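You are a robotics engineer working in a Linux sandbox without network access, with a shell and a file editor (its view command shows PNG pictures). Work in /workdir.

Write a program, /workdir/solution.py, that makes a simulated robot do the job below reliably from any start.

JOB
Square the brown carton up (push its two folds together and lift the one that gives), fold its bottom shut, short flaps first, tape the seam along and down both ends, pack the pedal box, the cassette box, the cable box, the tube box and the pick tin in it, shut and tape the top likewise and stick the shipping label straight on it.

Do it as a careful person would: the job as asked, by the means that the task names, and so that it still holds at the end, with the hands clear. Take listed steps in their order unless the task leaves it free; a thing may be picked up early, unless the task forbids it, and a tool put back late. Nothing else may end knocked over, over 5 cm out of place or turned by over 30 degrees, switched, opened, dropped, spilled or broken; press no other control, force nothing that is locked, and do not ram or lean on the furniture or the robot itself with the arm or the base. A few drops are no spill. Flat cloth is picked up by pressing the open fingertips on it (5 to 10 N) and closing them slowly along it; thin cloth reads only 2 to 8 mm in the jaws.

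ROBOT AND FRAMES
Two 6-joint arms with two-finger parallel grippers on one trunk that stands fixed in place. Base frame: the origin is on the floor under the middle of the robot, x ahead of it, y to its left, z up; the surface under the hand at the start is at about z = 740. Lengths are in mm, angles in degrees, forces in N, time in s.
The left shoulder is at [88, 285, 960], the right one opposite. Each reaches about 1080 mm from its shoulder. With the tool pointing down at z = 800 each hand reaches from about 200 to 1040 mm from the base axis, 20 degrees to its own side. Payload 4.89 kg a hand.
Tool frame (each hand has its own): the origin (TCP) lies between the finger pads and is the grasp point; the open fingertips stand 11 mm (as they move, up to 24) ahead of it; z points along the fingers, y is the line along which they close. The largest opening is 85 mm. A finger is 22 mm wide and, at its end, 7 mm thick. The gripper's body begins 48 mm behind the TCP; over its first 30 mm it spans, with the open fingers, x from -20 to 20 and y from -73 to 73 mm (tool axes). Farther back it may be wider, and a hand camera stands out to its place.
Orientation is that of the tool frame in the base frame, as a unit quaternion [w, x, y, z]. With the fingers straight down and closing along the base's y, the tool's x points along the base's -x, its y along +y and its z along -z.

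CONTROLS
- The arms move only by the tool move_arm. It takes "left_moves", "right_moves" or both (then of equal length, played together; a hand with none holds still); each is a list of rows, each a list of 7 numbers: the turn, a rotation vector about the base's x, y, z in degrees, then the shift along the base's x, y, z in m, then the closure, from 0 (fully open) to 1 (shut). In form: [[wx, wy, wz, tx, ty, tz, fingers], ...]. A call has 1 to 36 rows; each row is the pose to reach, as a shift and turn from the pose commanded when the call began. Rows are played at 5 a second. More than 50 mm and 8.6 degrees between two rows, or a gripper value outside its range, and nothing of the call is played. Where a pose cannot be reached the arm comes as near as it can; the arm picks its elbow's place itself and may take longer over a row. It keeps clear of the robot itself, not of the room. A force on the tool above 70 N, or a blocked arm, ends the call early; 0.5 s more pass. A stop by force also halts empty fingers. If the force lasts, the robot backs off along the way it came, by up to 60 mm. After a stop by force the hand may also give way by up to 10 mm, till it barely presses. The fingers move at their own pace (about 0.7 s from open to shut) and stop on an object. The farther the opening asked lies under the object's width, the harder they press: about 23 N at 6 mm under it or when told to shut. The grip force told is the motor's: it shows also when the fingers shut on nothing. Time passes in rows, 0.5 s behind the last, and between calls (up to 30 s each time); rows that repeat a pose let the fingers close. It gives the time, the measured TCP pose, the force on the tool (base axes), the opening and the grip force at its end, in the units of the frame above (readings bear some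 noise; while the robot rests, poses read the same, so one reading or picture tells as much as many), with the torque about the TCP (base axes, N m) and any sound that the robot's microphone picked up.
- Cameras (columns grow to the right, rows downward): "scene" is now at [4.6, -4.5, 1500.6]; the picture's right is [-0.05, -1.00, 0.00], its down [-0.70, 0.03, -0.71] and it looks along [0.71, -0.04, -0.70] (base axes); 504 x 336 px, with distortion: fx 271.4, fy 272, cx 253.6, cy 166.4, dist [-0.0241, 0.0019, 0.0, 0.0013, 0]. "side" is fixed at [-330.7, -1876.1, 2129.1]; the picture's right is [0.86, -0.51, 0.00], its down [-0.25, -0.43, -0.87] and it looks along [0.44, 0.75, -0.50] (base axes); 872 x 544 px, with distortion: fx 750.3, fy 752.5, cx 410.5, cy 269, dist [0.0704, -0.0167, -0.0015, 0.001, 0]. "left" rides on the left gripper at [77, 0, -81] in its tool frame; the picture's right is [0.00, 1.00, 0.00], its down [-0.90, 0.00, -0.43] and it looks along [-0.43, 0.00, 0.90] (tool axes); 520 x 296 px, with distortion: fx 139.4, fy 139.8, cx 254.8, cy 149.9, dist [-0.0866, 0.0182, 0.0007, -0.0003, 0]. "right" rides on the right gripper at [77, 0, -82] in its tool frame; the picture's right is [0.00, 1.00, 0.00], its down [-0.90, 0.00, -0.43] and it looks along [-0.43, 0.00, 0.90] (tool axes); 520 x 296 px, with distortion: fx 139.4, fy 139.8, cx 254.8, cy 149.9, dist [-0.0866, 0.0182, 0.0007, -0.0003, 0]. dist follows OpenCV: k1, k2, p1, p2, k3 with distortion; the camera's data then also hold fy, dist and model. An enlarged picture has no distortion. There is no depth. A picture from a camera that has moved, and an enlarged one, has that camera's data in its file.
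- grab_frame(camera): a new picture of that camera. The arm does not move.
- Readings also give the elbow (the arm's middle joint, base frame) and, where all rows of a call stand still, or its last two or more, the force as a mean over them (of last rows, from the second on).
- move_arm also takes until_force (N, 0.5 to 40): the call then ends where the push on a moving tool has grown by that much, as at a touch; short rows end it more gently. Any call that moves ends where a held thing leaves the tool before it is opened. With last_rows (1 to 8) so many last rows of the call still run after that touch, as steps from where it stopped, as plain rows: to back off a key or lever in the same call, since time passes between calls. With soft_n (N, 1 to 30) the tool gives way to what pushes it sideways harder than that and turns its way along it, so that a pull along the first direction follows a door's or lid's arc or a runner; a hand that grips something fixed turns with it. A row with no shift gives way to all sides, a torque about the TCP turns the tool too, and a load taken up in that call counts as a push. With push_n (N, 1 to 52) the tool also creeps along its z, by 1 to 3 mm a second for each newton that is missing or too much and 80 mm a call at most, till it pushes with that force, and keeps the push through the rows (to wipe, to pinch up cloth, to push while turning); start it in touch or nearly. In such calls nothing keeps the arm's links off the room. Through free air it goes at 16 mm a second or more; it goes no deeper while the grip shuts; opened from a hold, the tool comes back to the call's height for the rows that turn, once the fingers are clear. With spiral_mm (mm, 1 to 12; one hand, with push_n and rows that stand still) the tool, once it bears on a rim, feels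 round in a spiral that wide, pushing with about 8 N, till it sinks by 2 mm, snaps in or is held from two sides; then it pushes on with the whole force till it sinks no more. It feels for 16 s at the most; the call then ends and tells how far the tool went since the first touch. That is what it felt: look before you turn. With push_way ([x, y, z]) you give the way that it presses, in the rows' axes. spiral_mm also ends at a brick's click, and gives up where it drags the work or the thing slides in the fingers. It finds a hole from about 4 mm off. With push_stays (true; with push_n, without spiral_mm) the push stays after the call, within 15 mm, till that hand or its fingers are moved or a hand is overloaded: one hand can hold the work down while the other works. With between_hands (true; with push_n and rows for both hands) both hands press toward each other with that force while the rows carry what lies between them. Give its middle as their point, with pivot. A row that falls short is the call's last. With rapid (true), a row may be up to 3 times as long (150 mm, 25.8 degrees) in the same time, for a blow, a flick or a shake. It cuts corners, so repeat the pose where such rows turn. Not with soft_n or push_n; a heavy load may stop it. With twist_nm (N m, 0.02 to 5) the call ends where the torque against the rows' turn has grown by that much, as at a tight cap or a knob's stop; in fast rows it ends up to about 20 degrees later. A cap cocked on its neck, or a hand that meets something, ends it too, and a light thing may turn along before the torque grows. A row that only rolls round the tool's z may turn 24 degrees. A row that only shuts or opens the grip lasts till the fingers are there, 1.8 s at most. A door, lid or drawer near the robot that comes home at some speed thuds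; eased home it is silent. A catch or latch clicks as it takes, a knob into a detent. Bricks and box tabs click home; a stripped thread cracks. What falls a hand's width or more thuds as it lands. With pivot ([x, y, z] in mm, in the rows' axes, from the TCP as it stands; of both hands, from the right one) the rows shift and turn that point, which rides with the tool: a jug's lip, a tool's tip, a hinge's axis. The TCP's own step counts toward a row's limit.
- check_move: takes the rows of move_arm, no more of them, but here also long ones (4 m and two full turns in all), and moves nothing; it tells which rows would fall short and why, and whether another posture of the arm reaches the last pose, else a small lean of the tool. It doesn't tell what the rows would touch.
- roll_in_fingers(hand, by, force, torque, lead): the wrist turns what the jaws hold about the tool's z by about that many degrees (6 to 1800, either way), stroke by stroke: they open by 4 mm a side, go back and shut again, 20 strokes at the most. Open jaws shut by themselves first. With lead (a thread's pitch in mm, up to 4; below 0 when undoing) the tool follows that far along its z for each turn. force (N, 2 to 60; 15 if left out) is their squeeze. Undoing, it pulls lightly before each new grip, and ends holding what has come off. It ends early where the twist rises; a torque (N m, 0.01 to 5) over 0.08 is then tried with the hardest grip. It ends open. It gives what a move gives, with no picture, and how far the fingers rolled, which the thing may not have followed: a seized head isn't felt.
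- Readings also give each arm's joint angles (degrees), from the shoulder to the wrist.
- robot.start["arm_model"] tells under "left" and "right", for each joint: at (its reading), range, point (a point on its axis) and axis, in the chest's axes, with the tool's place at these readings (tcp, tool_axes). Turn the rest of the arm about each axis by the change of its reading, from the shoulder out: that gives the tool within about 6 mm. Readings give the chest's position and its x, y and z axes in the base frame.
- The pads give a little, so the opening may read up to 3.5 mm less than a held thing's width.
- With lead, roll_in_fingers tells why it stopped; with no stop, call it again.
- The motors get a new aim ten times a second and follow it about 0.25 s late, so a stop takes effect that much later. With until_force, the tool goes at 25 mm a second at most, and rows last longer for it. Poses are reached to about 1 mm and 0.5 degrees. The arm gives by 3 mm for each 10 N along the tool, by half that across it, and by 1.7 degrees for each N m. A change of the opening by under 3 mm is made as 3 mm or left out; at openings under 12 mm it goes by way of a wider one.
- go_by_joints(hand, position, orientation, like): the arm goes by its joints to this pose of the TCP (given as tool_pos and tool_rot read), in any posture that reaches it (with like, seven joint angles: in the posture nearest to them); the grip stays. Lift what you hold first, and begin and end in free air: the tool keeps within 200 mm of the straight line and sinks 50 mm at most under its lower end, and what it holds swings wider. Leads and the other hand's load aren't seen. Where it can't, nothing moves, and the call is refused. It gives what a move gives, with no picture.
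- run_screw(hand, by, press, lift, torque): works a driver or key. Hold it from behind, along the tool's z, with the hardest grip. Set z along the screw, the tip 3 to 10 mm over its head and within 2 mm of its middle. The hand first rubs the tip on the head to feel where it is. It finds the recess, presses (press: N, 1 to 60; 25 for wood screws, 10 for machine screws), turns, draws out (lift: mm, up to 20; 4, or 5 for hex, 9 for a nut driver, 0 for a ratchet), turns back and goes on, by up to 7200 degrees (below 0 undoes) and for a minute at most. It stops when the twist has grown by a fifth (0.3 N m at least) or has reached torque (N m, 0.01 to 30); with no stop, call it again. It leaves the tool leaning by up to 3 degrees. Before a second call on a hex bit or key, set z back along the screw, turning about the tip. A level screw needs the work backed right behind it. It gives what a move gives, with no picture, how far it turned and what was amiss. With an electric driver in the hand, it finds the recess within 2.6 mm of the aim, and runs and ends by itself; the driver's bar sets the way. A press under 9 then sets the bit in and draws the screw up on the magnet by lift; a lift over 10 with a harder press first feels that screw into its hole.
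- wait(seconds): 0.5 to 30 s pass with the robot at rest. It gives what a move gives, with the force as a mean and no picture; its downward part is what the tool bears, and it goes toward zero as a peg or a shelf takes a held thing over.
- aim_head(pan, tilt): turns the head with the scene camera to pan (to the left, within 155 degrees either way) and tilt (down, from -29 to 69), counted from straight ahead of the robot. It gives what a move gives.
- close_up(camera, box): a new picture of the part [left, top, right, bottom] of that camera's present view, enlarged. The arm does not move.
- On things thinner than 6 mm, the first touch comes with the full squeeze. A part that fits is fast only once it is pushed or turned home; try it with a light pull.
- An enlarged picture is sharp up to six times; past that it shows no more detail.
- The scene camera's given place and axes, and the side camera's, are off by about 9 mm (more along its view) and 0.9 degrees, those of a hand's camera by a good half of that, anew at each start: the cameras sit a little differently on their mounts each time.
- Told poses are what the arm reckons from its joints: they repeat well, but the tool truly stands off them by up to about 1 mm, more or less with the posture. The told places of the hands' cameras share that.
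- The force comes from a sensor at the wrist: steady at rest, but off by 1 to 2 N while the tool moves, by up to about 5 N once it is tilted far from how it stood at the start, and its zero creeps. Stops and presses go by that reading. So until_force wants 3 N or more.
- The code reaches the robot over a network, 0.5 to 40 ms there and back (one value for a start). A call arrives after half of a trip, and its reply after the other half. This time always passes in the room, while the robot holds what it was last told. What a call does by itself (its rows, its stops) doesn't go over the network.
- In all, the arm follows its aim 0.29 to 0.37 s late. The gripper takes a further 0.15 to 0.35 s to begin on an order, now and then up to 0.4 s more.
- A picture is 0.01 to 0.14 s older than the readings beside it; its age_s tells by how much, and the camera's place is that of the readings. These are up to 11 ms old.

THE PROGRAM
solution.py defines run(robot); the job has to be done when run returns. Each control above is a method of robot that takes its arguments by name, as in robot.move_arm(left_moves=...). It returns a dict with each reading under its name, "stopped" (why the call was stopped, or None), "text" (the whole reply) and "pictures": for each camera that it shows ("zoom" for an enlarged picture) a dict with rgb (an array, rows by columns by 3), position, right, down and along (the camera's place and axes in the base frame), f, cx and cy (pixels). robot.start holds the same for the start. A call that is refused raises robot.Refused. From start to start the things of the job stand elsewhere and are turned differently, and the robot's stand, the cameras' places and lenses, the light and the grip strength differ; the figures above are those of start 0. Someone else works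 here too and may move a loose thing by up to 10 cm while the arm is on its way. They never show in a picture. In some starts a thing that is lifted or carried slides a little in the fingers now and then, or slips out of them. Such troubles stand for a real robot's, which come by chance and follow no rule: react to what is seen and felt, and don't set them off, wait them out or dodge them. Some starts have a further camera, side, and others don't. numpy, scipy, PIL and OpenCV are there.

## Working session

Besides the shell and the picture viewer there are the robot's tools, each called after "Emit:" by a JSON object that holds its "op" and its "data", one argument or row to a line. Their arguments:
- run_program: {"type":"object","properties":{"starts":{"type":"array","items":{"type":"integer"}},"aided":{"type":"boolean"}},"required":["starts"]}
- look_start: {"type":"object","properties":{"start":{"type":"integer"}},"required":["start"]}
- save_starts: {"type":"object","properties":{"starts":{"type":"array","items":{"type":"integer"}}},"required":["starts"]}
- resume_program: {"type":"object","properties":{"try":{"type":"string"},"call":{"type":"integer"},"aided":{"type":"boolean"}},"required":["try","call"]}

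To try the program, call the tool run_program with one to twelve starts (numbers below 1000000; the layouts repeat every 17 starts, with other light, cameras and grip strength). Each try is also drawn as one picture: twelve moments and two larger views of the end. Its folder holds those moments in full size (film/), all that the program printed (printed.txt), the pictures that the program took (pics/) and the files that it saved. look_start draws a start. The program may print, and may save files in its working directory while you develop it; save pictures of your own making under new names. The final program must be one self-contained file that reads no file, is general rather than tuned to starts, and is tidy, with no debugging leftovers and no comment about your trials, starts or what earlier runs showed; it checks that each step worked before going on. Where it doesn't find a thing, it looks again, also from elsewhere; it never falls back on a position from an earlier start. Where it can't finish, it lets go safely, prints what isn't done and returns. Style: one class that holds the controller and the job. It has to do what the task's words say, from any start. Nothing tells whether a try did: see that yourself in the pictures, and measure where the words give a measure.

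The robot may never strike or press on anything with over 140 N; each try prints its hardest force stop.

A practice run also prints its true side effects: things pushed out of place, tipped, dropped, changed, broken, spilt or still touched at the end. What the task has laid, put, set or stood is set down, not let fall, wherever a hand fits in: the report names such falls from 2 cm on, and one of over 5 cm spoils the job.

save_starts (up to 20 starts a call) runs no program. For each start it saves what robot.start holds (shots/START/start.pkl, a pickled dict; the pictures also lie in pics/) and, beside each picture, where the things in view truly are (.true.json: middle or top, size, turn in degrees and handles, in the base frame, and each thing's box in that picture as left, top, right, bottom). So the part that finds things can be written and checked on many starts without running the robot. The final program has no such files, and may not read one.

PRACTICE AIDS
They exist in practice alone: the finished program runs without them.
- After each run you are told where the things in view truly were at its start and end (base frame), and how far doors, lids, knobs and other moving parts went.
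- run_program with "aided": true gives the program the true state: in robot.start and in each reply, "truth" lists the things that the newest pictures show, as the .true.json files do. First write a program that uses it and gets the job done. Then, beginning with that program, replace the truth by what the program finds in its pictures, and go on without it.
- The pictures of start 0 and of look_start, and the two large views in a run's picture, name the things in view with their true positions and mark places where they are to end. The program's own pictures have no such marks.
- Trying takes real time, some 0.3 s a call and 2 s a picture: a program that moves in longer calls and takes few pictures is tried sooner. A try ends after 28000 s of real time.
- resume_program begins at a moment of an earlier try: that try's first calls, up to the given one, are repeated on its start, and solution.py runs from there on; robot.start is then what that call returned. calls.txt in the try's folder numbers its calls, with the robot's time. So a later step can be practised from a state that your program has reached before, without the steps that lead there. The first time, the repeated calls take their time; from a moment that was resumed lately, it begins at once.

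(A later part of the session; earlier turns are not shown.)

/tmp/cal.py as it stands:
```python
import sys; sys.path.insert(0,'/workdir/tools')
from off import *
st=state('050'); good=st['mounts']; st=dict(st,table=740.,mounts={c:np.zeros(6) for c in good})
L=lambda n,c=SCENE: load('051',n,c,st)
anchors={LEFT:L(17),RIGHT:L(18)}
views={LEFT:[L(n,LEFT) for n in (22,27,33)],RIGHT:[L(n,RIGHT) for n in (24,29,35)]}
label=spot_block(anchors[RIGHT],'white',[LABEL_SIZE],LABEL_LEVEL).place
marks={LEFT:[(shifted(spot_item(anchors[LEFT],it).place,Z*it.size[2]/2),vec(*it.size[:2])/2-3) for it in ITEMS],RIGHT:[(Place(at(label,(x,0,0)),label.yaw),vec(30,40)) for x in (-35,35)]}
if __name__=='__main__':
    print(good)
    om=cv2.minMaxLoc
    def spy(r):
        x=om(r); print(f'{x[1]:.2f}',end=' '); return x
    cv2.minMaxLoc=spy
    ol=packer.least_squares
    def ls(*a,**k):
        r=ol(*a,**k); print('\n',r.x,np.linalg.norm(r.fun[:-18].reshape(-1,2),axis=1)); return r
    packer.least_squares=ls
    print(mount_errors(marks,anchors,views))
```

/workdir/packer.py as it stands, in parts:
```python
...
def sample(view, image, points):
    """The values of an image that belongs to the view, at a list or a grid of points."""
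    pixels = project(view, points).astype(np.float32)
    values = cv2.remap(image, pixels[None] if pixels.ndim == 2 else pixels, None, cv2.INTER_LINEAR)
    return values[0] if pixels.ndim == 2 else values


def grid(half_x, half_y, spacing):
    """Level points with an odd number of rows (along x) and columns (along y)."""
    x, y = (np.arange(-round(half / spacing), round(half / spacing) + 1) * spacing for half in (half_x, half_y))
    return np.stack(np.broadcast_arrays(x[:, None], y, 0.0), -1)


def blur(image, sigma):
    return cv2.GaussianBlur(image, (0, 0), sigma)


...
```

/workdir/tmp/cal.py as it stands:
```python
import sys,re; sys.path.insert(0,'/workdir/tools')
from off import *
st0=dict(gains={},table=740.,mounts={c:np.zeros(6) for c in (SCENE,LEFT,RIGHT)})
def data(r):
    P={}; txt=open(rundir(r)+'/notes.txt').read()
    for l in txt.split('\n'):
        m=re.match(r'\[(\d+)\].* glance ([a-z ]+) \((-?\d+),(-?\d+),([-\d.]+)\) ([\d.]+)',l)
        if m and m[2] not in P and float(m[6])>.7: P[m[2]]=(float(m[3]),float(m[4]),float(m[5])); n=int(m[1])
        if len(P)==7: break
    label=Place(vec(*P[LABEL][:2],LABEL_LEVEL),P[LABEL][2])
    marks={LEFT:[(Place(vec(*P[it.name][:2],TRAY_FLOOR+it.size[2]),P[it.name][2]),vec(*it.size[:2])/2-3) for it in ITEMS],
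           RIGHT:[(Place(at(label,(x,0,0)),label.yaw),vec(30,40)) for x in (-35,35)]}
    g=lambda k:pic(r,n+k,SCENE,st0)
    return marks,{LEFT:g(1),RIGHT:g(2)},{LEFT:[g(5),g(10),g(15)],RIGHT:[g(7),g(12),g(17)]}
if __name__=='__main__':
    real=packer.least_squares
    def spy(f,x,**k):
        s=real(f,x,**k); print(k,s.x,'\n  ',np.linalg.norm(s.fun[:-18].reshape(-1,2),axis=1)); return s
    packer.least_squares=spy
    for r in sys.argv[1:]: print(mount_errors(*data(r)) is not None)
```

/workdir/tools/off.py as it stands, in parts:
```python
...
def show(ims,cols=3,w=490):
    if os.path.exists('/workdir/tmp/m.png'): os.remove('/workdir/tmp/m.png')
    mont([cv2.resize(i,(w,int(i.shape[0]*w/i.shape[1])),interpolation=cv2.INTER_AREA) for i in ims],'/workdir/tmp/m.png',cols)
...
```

```bash
cd /workdir && cat > tmp/cal2.py <<'EOF'
import sys; sys.path.insert(0,'/workdir/tmp')
from cal import *
def peaks(anchor,view,patch,half,s1=1.0,s2=7.0,show_=None):
    def detail(source,margin):
        plan=sample(source,source.rgb.mean(2),at(patch,grid(*(vec(*half)+margin),.7))); return blur(plan,s1)-blur(plan,s2)
    plan,pattern=detail(view,45),detail(anchor,0)
    e,st=cv2.matchTemplate(plan**2,np.ones_like(pattern),cv2.TM_CCORR),np.sum(pattern**2)
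    r=cv2.matchTemplate(plan,pattern,cv2.TM_CCORR)/np.sqrt((e+.02*st)*st)
    if show_ is not None: show_+=[cv2.cvtColor((128+2*p).clip(0,255).astype(np.uint8),cv2.COLOR_GRAY2BGR) for p in (np.pad(pattern,64),plan)]
    return r.max()
if __name__=='__main__':
  ims=[]
  for r in ['095_start65','095_start66','095_start61','095_start62','095_start63','095_start67','095_start68','092_start57','092_start58','092_start55']:
    M,A,V=data(r)
    print(r,*[100*np.array([peaks(A[RIGHT],v,p,h,s1,s2,ims if r[-2:]=='65' and s1==1 else None) for p,h in M[RIGHT] for v in V[RIGHT]]).round(2) for s1,s2 in ((1,7),(2,10))])
  show(ims,6,240)
EOF
python3 tmp/cal2.py
```

```text
095_start65 [38. 33. 29. 35. 39. 40.] [50. 36. 31. 45. 38. 43.]
095_start66 [73. 68. 62. 72. 70. 71.] [79. 74. 68. 82. 80. 80.]
095_start61 [74. 70. 41. 81. 78. 73.] [80. 73. 59. 86. 84. 78.]
095_start62 [68. 67. 52. 74. 73. 60.] [79. 78. 66. 86. 86. 79.]
095_start63 [83. 79. 74. 91. 93. 90.] [85. 81. 80. 91. 92. 87.]
095_start67 [52. 44. 45. 42. 55. 56.] [69. 68. 62. 63. 77. 61.]
095_start68 [86. 83. 77. 93. 91. 89.] [86. 83. 75. 95. 93. 92.]
092_start57 [82. 57. 68. 87. 83. 72.] [81. 65. 67. 81. 82. 69.]
092_start58 [80. 68. 72. 88. 89. 89.] [83. 78. 77. 91. 91. 90.]
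092_start55 [66. 57. 52. 74. 72. 60.] [76. 73. 69. 86. 85. 74.]
```

View /workdir/tmp/m.png

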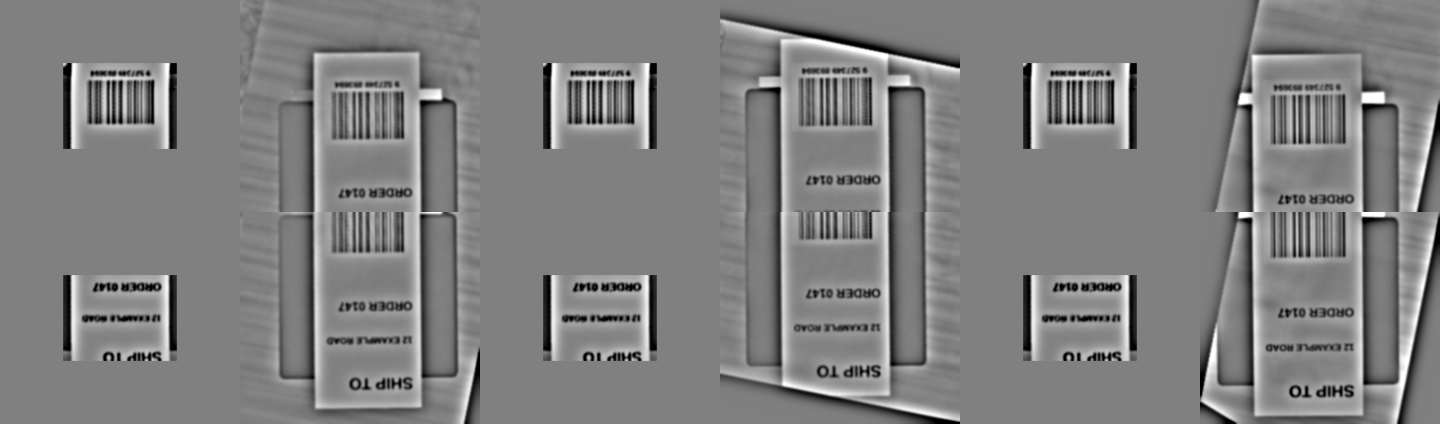

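```bash
cd /workdir && wc -l src/*.py && grep -n "def " src/*.py | head -200
```

```text
   906 src/1_head.py
   331 src/2_robot.py
   758 src/3_job.py
  1995 total
src/1_head.py:74:def vec(*values):
src/1_head.py:78:def sin(angle):
src/1_head.py:82:def cos(angle):
src/1_head.py:86:def wrap(angle, period=360):
src/1_head.py:90:def rot(axis, angle):
src/1_head.py:94:def heading_of(vector):
src/1_head.py:98:def unit(vector):
src/1_head.py:102:def rotvec(R):
src/1_head.py:106:def turned(vector):
src/1_head.py:110:def down(yaw=0.0):
src/1_head.py:115:def at(place, points):
src/1_head.py:120:def shifted(pose, shift):
src/1_head.py:124:def placed(frame, pose):
src/1_head.py:132:def completed(pose, before):
src/1_head.py:136:def distance(a, b):
src/1_head.py:140:def angle_between(a, b):
src/1_head.py:144:def between(a, b, share):
src/1_head.py:149:def same_place(a, b):
src/1_head.py:153:def reachable(hand, point, height, R=np.eye(3)):
src/1_head.py:159:def search_areas(first):
src/1_head.py:165:def tip_reach(opening):
src/1_head.py:170:def tips_at(point, R, opening=0.0, offset=(0.0, 0.0)):
src/1_head.py:175:def touching(point, normal, R, opening=0.0):
src/1_head.py:181:def block(size, middle=(0, 0, 0)):
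src/1_head.py:185:def line(start, end, spacing=4.0):
src/1_head.py:190:def outline(half_x, half_y, spacing):
src/1_head.py:195:def ring(radius):
src/1_head.py:199:def climb(score, start, steps, halvings=4):
src/1_head.py:216:def on_fold(hand, y, z, lean=15.0):
src/1_head.py:221:def on_end_wall(hand, level, pitch, gap):
src/1_head.py:227:def holding(hand, hold):
src/1_head.py:232:def on_flap(hinge, outward, angle, radius):
src/1_head.py:238:def rolling_on_flap(hinge, outward, angle, radius, R, opening, depth):
src/1_head.py:246:def on_seam(top, height, opening=40):
src/1_head.py:251:def beside_seam(top, height):
src/1_head.py:256:def gun_grip(slide=(0, 0, 0, 0)):
src/1_head.py:265:def wrist_slack(gun):
src/1_head.py:272:def within_wrist_range(gun):
src/1_head.py:278:def poking(point):
src/1_head.py:285:def swinging_way(gun, goal, lean, facing):
src/1_head.py:290:    def astride(point, yaw, back):
src/1_head.py:293:    def aloft(point, yaw, back, height=370):
src/1_head.py:297:    def laying(angle):
src/1_head.py:309:def with_roller_at(grip, y, z, lean):
src/1_head.py:315:def carrying_way(grip, gun, carton):
src/1_head.py:322:def pinching(heading, pitch):
src/1_head.py:329:def corners(box):
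src/1_head.py:333:def gap_to(box, points):
src/1_head.py:339:def is_inside(point):
src/1_head.py:343:def is_packed(box):
src/1_head.py:347:def carton_walls(inside=True):
src/1_head.py:360:def hand_outline(opening):
src/1_head.py:370:def hand_gap(pose, obstacles):
src/1_head.py:375:def grasp_on(size, depth, play, shift=0.0, pitch=0.0):
src/1_head.py:381:def best_grasp(box, others, heading):
src/1_head.py:405:def best_slot(grasp, packed):
src/1_head.py:432:def raised(pose, height):
src/1_head.py:439:def remounted(view, error):
src/1_head.py:444:def seen_from(frame, view):
src/1_head.py:450:def project(view, points):
src/1_head.py:455:def on_level(view, pixels, level):
src/1_head.py:462:def sample(view, image, points):
src/1_head.py:469:def grid(half_x, half_y, spacing):
src/1_head.py:475:def blur(image, sigma):
src/1_head.py:479:def morph(mask, operation, size):
src/1_head.py:484:def grooves(grey):
src/1_head.py:489:def hsv(rgb):
src/1_head.py:493:def coloured(rgb, colour):
src/1_head.py:503:def lit(rgb, colour):
src/1_head.py:510:def blobs(mask, count):
src/1_head.py:520:def silhouette(view, solids):
src/1_head.py:528:def fit_solids(view, mask, hidden, solids, starts):
src/1_head.py:532:    def overlap(state):
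src/1_head.py:542:def middle_of(view, mask, level):
src/1_head.py:546:def spot_block(view, colour, size, floor):
src/1_head.py:562:def without_tools(view, places):
src/1_head.py:568:def spot_item(view, item):
src/1_head.py:574:def beyond_outline(view, points, pixels):
src/1_head.py:584:def fit_box(rims, size, near):
src/1_head.py:589:    def misses(box):
src/1_head.py:597:    def box_of(state, sides):
src/1_head.py:601:    def residuals(state, sides, give):
src/1_head.py:605:    def refined(state, sides):
src/1_head.py:618:def rim_of(mask):
src/1_head.py:624:def spot_in_space(views, item):
src/1_head.py:640:def box_nearby(views, box):
src/1_head.py:649:def red_patches(view):
src/1_head.py:654:def spot_gun(view, last):
src/1_head.py:673:def red_of_gun(view, gun):
src/1_head.py:681:def spot_fallen_gun(views):
src/1_head.py:692:        def gun_at(state):
src/1_head.py:695:        def overlap(state):
src/1_head.py:709:def hub_offset(view, hand):
src/1_head.py:713:    def along_groove(image, offset):
src/1_head.py:725:def spot_flat_carton(view, around):
src/1_head.py:751:    def contrast(state, width):
src/1_head.py:768:def facing_edges(view, place, size):
src/1_head.py:777:def spot_box(view, near, size, reach, swing):
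src/1_head.py:782:    def edge_meter(sigma):
src/1_head.py:786:        def meter(states):
src/1_head.py:808:def match_patch(anchor, view, patch, half_size):
src/1_head.py:812:    def detail(source, margin):
src/1_head.py:828:def tape_cover(view, carton, start, end):
src/1_head.py:836:def mount_errors(marks, anchors, views):
src/1_head.py:841:    def misfits(values):
src/1_head.py:865:def room_around(view, mask, discs):
src/1_head.py:876:def front_edge(view):
src/1_head.py:884:def cramped(room, needed):
src/1_head.py:888:def sliding_route(start, goal, crowding):
src/1_head.py:898:            def cost(state):
src/2_robot.py:6:    def __init__(self, robot):
src/2_robot.py:27:    def call(self, control, **arguments):
src/2_robot.py:37:    def pose(self, hand):
src/2_robot.py:42:    def force(self, hand):
src/2_robot.py:45:    def settle(self, *hands):
src/2_robot.py:50:    def rows(self, hand, poses):
src/2_robot.py:55:    def move(self, left=(), right=(), frame=None, step=45.0, turn=8.0, **guard):
src/2_robot.py:79:    def send(self, paths, guard):
src/2_robot.py:98:    def check_loads(self, stopped):
src/2_robot.py:105:    def in_reach(self, hand, way):
src/2_robot.py:108:    def go(self, hand, *way, **options):
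src/2_robot.py:111:    def off(self, hand, shift):
src/2_robot.py:115:    def grip(self, opening, *hands):
src/2_robot.py:118:    def let_go(self, hand, opening):
src/2_robot.py:122:    def bear(self, hand, direction, force, unloaded, stiffness, travel):
src/2_robot.py:134:    def park(self, *hands):
src/2_robot.py:148:    def put_back(self, hand):
src/2_robot.py:155:    def lower_load(self, hand):
src/2_robot.py:162:    def release(self, *hands):
src/2_robot.py:177:    def attempt(self, step, *arguments, tries=3, hands=(LEFT, RIGHT)):
src/2_robot.py:189:    def view_of(self, picture):
src/2_robot.py:194:    def look(self, camera, point, span):
src/2_robot.py:209:    def glance(self, name, camera=SCENE, point=None, width=0):
src/2_robot.py:218:    def find(self, name):
src/2_robot.py:234:    def recheck(self, name):
src/2_robot.py:241:    def approach(self, name, hover, *hands):
src/2_robot.py:255:    def spot_carton(self, view, point):
src/2_robot.py:265:    def survey(self):
src/2_robot.py:275:    def feel_table(self):
src/2_robot.py:295:    def map_table(self):
src/2_robot.py:305:    def landmarks(self):
src/2_robot.py:312:    def calibrate(self):
src/3_job.py:4:    def plan_squaring(self):
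src/3_job.py:9:        def spare(place):
src/3_job.py:12:        def cost(state):
src/3_job.py:19:        def crowding(place):
src/3_job.py:25:    def plan_standing(self):
src/3_job.py:29:        def cost(middle, hands, needed, give):
src/3_job.py:39:    def slide_flat_carton(self, goal, spare, crowding):
src/3_job.py:41:        def on_top(place, hand, height):
src/3_job.py:63:    def push_folds(self, flat, firmness):
src/3_job.py:78:    def take_by_end_walls(self, flat):
src/3_job.py:96:    def open_carton(self, firmness):
src/3_job.py:117:    def overfold(self, angle):
src/3_job.py:124:    def square_up(self):
src/3_job.py:135:    def carry(self, step=20, **changes):
src/3_job.py:142:    def squeeze(self):
src/3_job.py:146:    def flank(self, pitch):
src/3_job.py:148:        def beside(place, up):
src/3_job.py:157:    def seize(self, pitch):
src/3_job.py:165:    def set_down(self, level):
src/3_job.py:170:    def tip_over(self, level):
src/3_job.py:175:    def bring_to_work(self):
src/3_job.py:187:    def on_work_spot(self, place):
src/3_job.py:190:    def centre_carton(self):
src/3_job.py:196:    def approach_carton(self, hover, *hands):
src/3_job.py:203:    def turn_upright(self):
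src/3_job.py:205:        def take_hold():
src/3_job.py:220:    def fold_short_flaps(self):
src/3_job.py:224:        def creasing(hand, angle, back=0.0, up=0.0):
src/3_job.py:229:        def across(angle, lean, up=0.0):
src/3_job.py:233:        def pressing(angle, back=0.0, up=0.0):
src/3_job.py:237:        def hover(place):
src/3_job.py:254:    def fold_long_flaps(self, splayed):
src/3_job.py:258:        def on_far(angle, y=42.0, back=0.0):
src/3_job.py:262:        def on_near(angle, back=0.0, up=0.0):
src/3_job.py:283:    def shut(self, splayed):
src/3_job.py:297:    def hold_seam(self, unloaded):
src/3_job.py:305:    def splay_near_flap(self):
src/3_job.py:307:        def astride(hand, angle=0.0, up=0.0, opening=30.0):
src/3_job.py:327:    def approach_gun(self, hover):
src/3_job.py:332:    def grip_handle(self, grip):
src/3_job.py:339:    def turn_gun(self, goal_of):
src/3_job.py:341:        def upright(place, up=0.0):
src/3_job.py:353:    def tidy_gun(self):
src/3_job.py:359:    def locate_gun(self):
src/3_job.py:376:    def come_over(self, pose, height):
src/3_job.py:381:    def press_on(self, point, force):
src/3_job.py:388:    def topple_gun(self, gun):
src/3_job.py:395:    def drag_gun(self, gun):
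src/3_job.py:404:    def swing_gun(self, gun):
src/3_job.py:421:    def recover_gun(self):
src/3_job.py:440:    def take_gun(self):
src/3_job.py:442:        def hover(place):
src/3_job.py:455:    def return_gun(self):
src/3_job.py:461:    def look_at_hub(self):
src/3_job.py:465:    def check_grip_on_gun(self):
src/3_job.py:472:    def run_tape(self):
src/3_job.py:477:        def roll(*way, **options):
src/3_job.py:525:    def is_taped(self):
```

```bash
cd /workdir && sed -n 1,135p src/1_head.py
```

```text
"""Erect, tape, pack and label a carton with two arms.

Lengths are in mm, angles in degrees and forces in N. Heights count from the table top. The carton's
own frame has its origin on the table under its middle, x across the carton (away from the robot)
and y along its seam.
"""
import re
from collections import namedtuple
from contextlib import suppress
from functools import cache
from itertools import combinations, permutations, product

import cv2
import numpy as np
from scipy.ndimage import distance_transform_edt, map_coordinates
from scipy.optimize import least_squares
from scipy.spatial.transform import Rotation

X, Y, Z = np.eye(3)
ENDS = np.array([Y, -Y])
LEFT, RIGHT, SCENE = "left", "right", "scene"
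FLAT, CARTON, GUN, LABEL = "flat carton", "carton", "tape gun", "label"
SIDE = {LEFT: 1, RIGHT: -1}
SHOULDER = {LEFT: np.array([60.0, 420.0, 0.0]), RIGHT: np.array([60.0, -420.0, 0.0])}
WRIST_BACK, WRIST_ASIDE = 242.0, 134.0  # the wrist, from the TCP and from the arm's plane
OPEN, SHUT = 85.0, 0.0
TRAVEL = 300.0  # the height at which the hands pass over everything
MIDDLE = np.array([730.0, 0.0, 0.0])  # of the part of the table that the arms reach

TRAY_FLOOR, LABEL_LEVEL, LABEL_SIZE, FEEDER_SIZE = 4.0, 75.0, (160.0, 70.0, 0.0), (170.0, 125.0, 80.0)

HALF_LENGTH, HALF_WIDTH, CARD, FLAP = 114.0, 78.0, 4.0, 75.0
FLAT_HALF_LENGTH, FLAT_HALF_WIDTH, SLOT_PLACE = 184.0, 126.0, 36.0
BESIDE_FOLD = FLAT_HALF_LENGTH + 6  # where the fingers come down to push its folds
LYING, BOTTOM_UP, UPRIGHT = 78.0, 126.0, 52.5  # heights of the walls' middle
HINGE, LID = 47.0, 53.0  # the short flaps' hinges and the shut top, over the walls' middle
INNER_FLOOR, HEADROOM, OVER_FLAPS = 6.0, 96.0, 205.0  # heights in and over the upright carton
SPLAY = 38.0  # how far its near long flap stays bent outward
LOW_PITCH = -48.0  # of the hands before a quarter turn; any lower, and the wrists would touch the items
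WORK_YAW = 50.0  # the carton's heading at which both arms reach all of its faces

# The tape gun's frame: origin in the handle, x toward the nose, z up as it lies on the table.
GUN_LEVEL = 29.0
GUN_HUB, GUN_ROLLER = np.array([123.0, 27.0, 28.0]), np.array([233.0, -33.0, 0.0])
GUN_ROLL, GUN_HANDLE = np.array([129.0, 27.0, 0.0]), ((128, 19, 29), (9, 0, 0))
GUN_PLATE = np.array([(54, -18, -28), (54, 37, -28), (160, 37, -28), (238, -33, -28), (230, -41, -28)])

# Ranges of hue, each with its least saturation, once the wood is balanced to WOOD.
WOOD = np.array([182.0, 145.0, 103.0])
COLOURS = {"purple": [(245, 310, 0.2)], "teal": [(150, 205, 0.2)], "red": [(335, 369, 0.42)],
           "orange": [(9, 21, 0.5), (21, 31, 0.68)], "yellow": [(38, 44, 0.55), (44, 66, 0.3)]}
# The same for faces that are lit or glare: a range of hue and the least chroma.
LIT_COLOURS = {"purple": (240, 310, 30), "teal": (150, 205, 30), "red": (335, 369, 40), "orange": (9, 26.5, 70),
               "yellow": (44, 66, 50)}

Item = namedtuple("Item", "name colour size depth")  # depth: how far the fingers reach down its sides
ITEMS = [Item("pedal box", "purple", (110, 55, 40), 26), Item("cassette box", "teal", (112, 36, 72), 25),
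         Item("cable box", "orange", (90, 50, 30), 18), Item("tube box", "red", (85, 36, 36), 14),
         Item("pick tin", "yellow", (57, 40, 22), 15)]

Pose = namedtuple("Pose", "p R opening", defaults=(None, None, None))  # None: stays as it is
Place = namedtuple("Place", "p yaw")
Box = namedtuple("Box", "p R size")
Grasp = namedtuple("Grasp", "size grip")  # an item's size as it lies, and the hand's pose over the middle of its base
Found = namedtuple("Found", "place fit")
Sight = namedtuple("Sight", "spot span least_fit hand first")  # how to look for a thing, and at which y first
Load = namedtuple("Load", "name rest")  # a thing in the fingers, and the hand's pose that sets it back
Hold = namedtuple("Hold", "x y yaw level pitch gap")  # the carton between the two hands
View = namedtuple("View", "rgb origin axes f centre")


# ---------------------------------------------------------------------------------------- geometry

def vec(*values):
    return np.array(values, float)


def sin(angle):
    return np.sin(np.radians(angle))


def cos(angle):
    return np.cos(np.radians(angle))


def wrap(angle, period=360):
    return (angle + period / 2) % period - period / 2


def rot(axis, angle):
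    return Rotation.from_rotvec(axis * np.radians(angle)).as_matrix()


def heading_of(vector):
    return np.degrees(np.arctan2(vector[1], vector[0]))


def unit(vector):
    return vector / np.linalg.norm(vector)


def rotvec(R):
    return np.degrees(Rotation.from_matrix(R).as_rotvec())


def turned(vector):
    return Rotation.from_rotvec(np.radians(vector)).as_matrix()


def down(yaw=0.0):
    """Fingers straight down; at yaw 0 they close along y and the camera is on the robot's side."""
    return rot(Z, yaw) @ np.diag([-1.0, 1.0, -1.0])


def at(place, points):
    """Points of a thing's own frame in the base frame."""
    return place.p + np.asarray(points, float) @ rot(Z, place.yaw).T


def shifted(pose, shift):
    return pose._replace(p=pose.p + shift)


def placed(frame, pose):
    """A pose given in a thing's own frame, in the base frame."""
    if frame is None:
        return pose
    return Pose(None if pose.p is None else at(frame, pose.p),
                None if pose.R is None else rot(Z, frame.yaw) @ pose.R, pose.opening)


def completed(pose, before):
    return Pose(*(old if new is None else new for new, old in zip(pose, before)))
```

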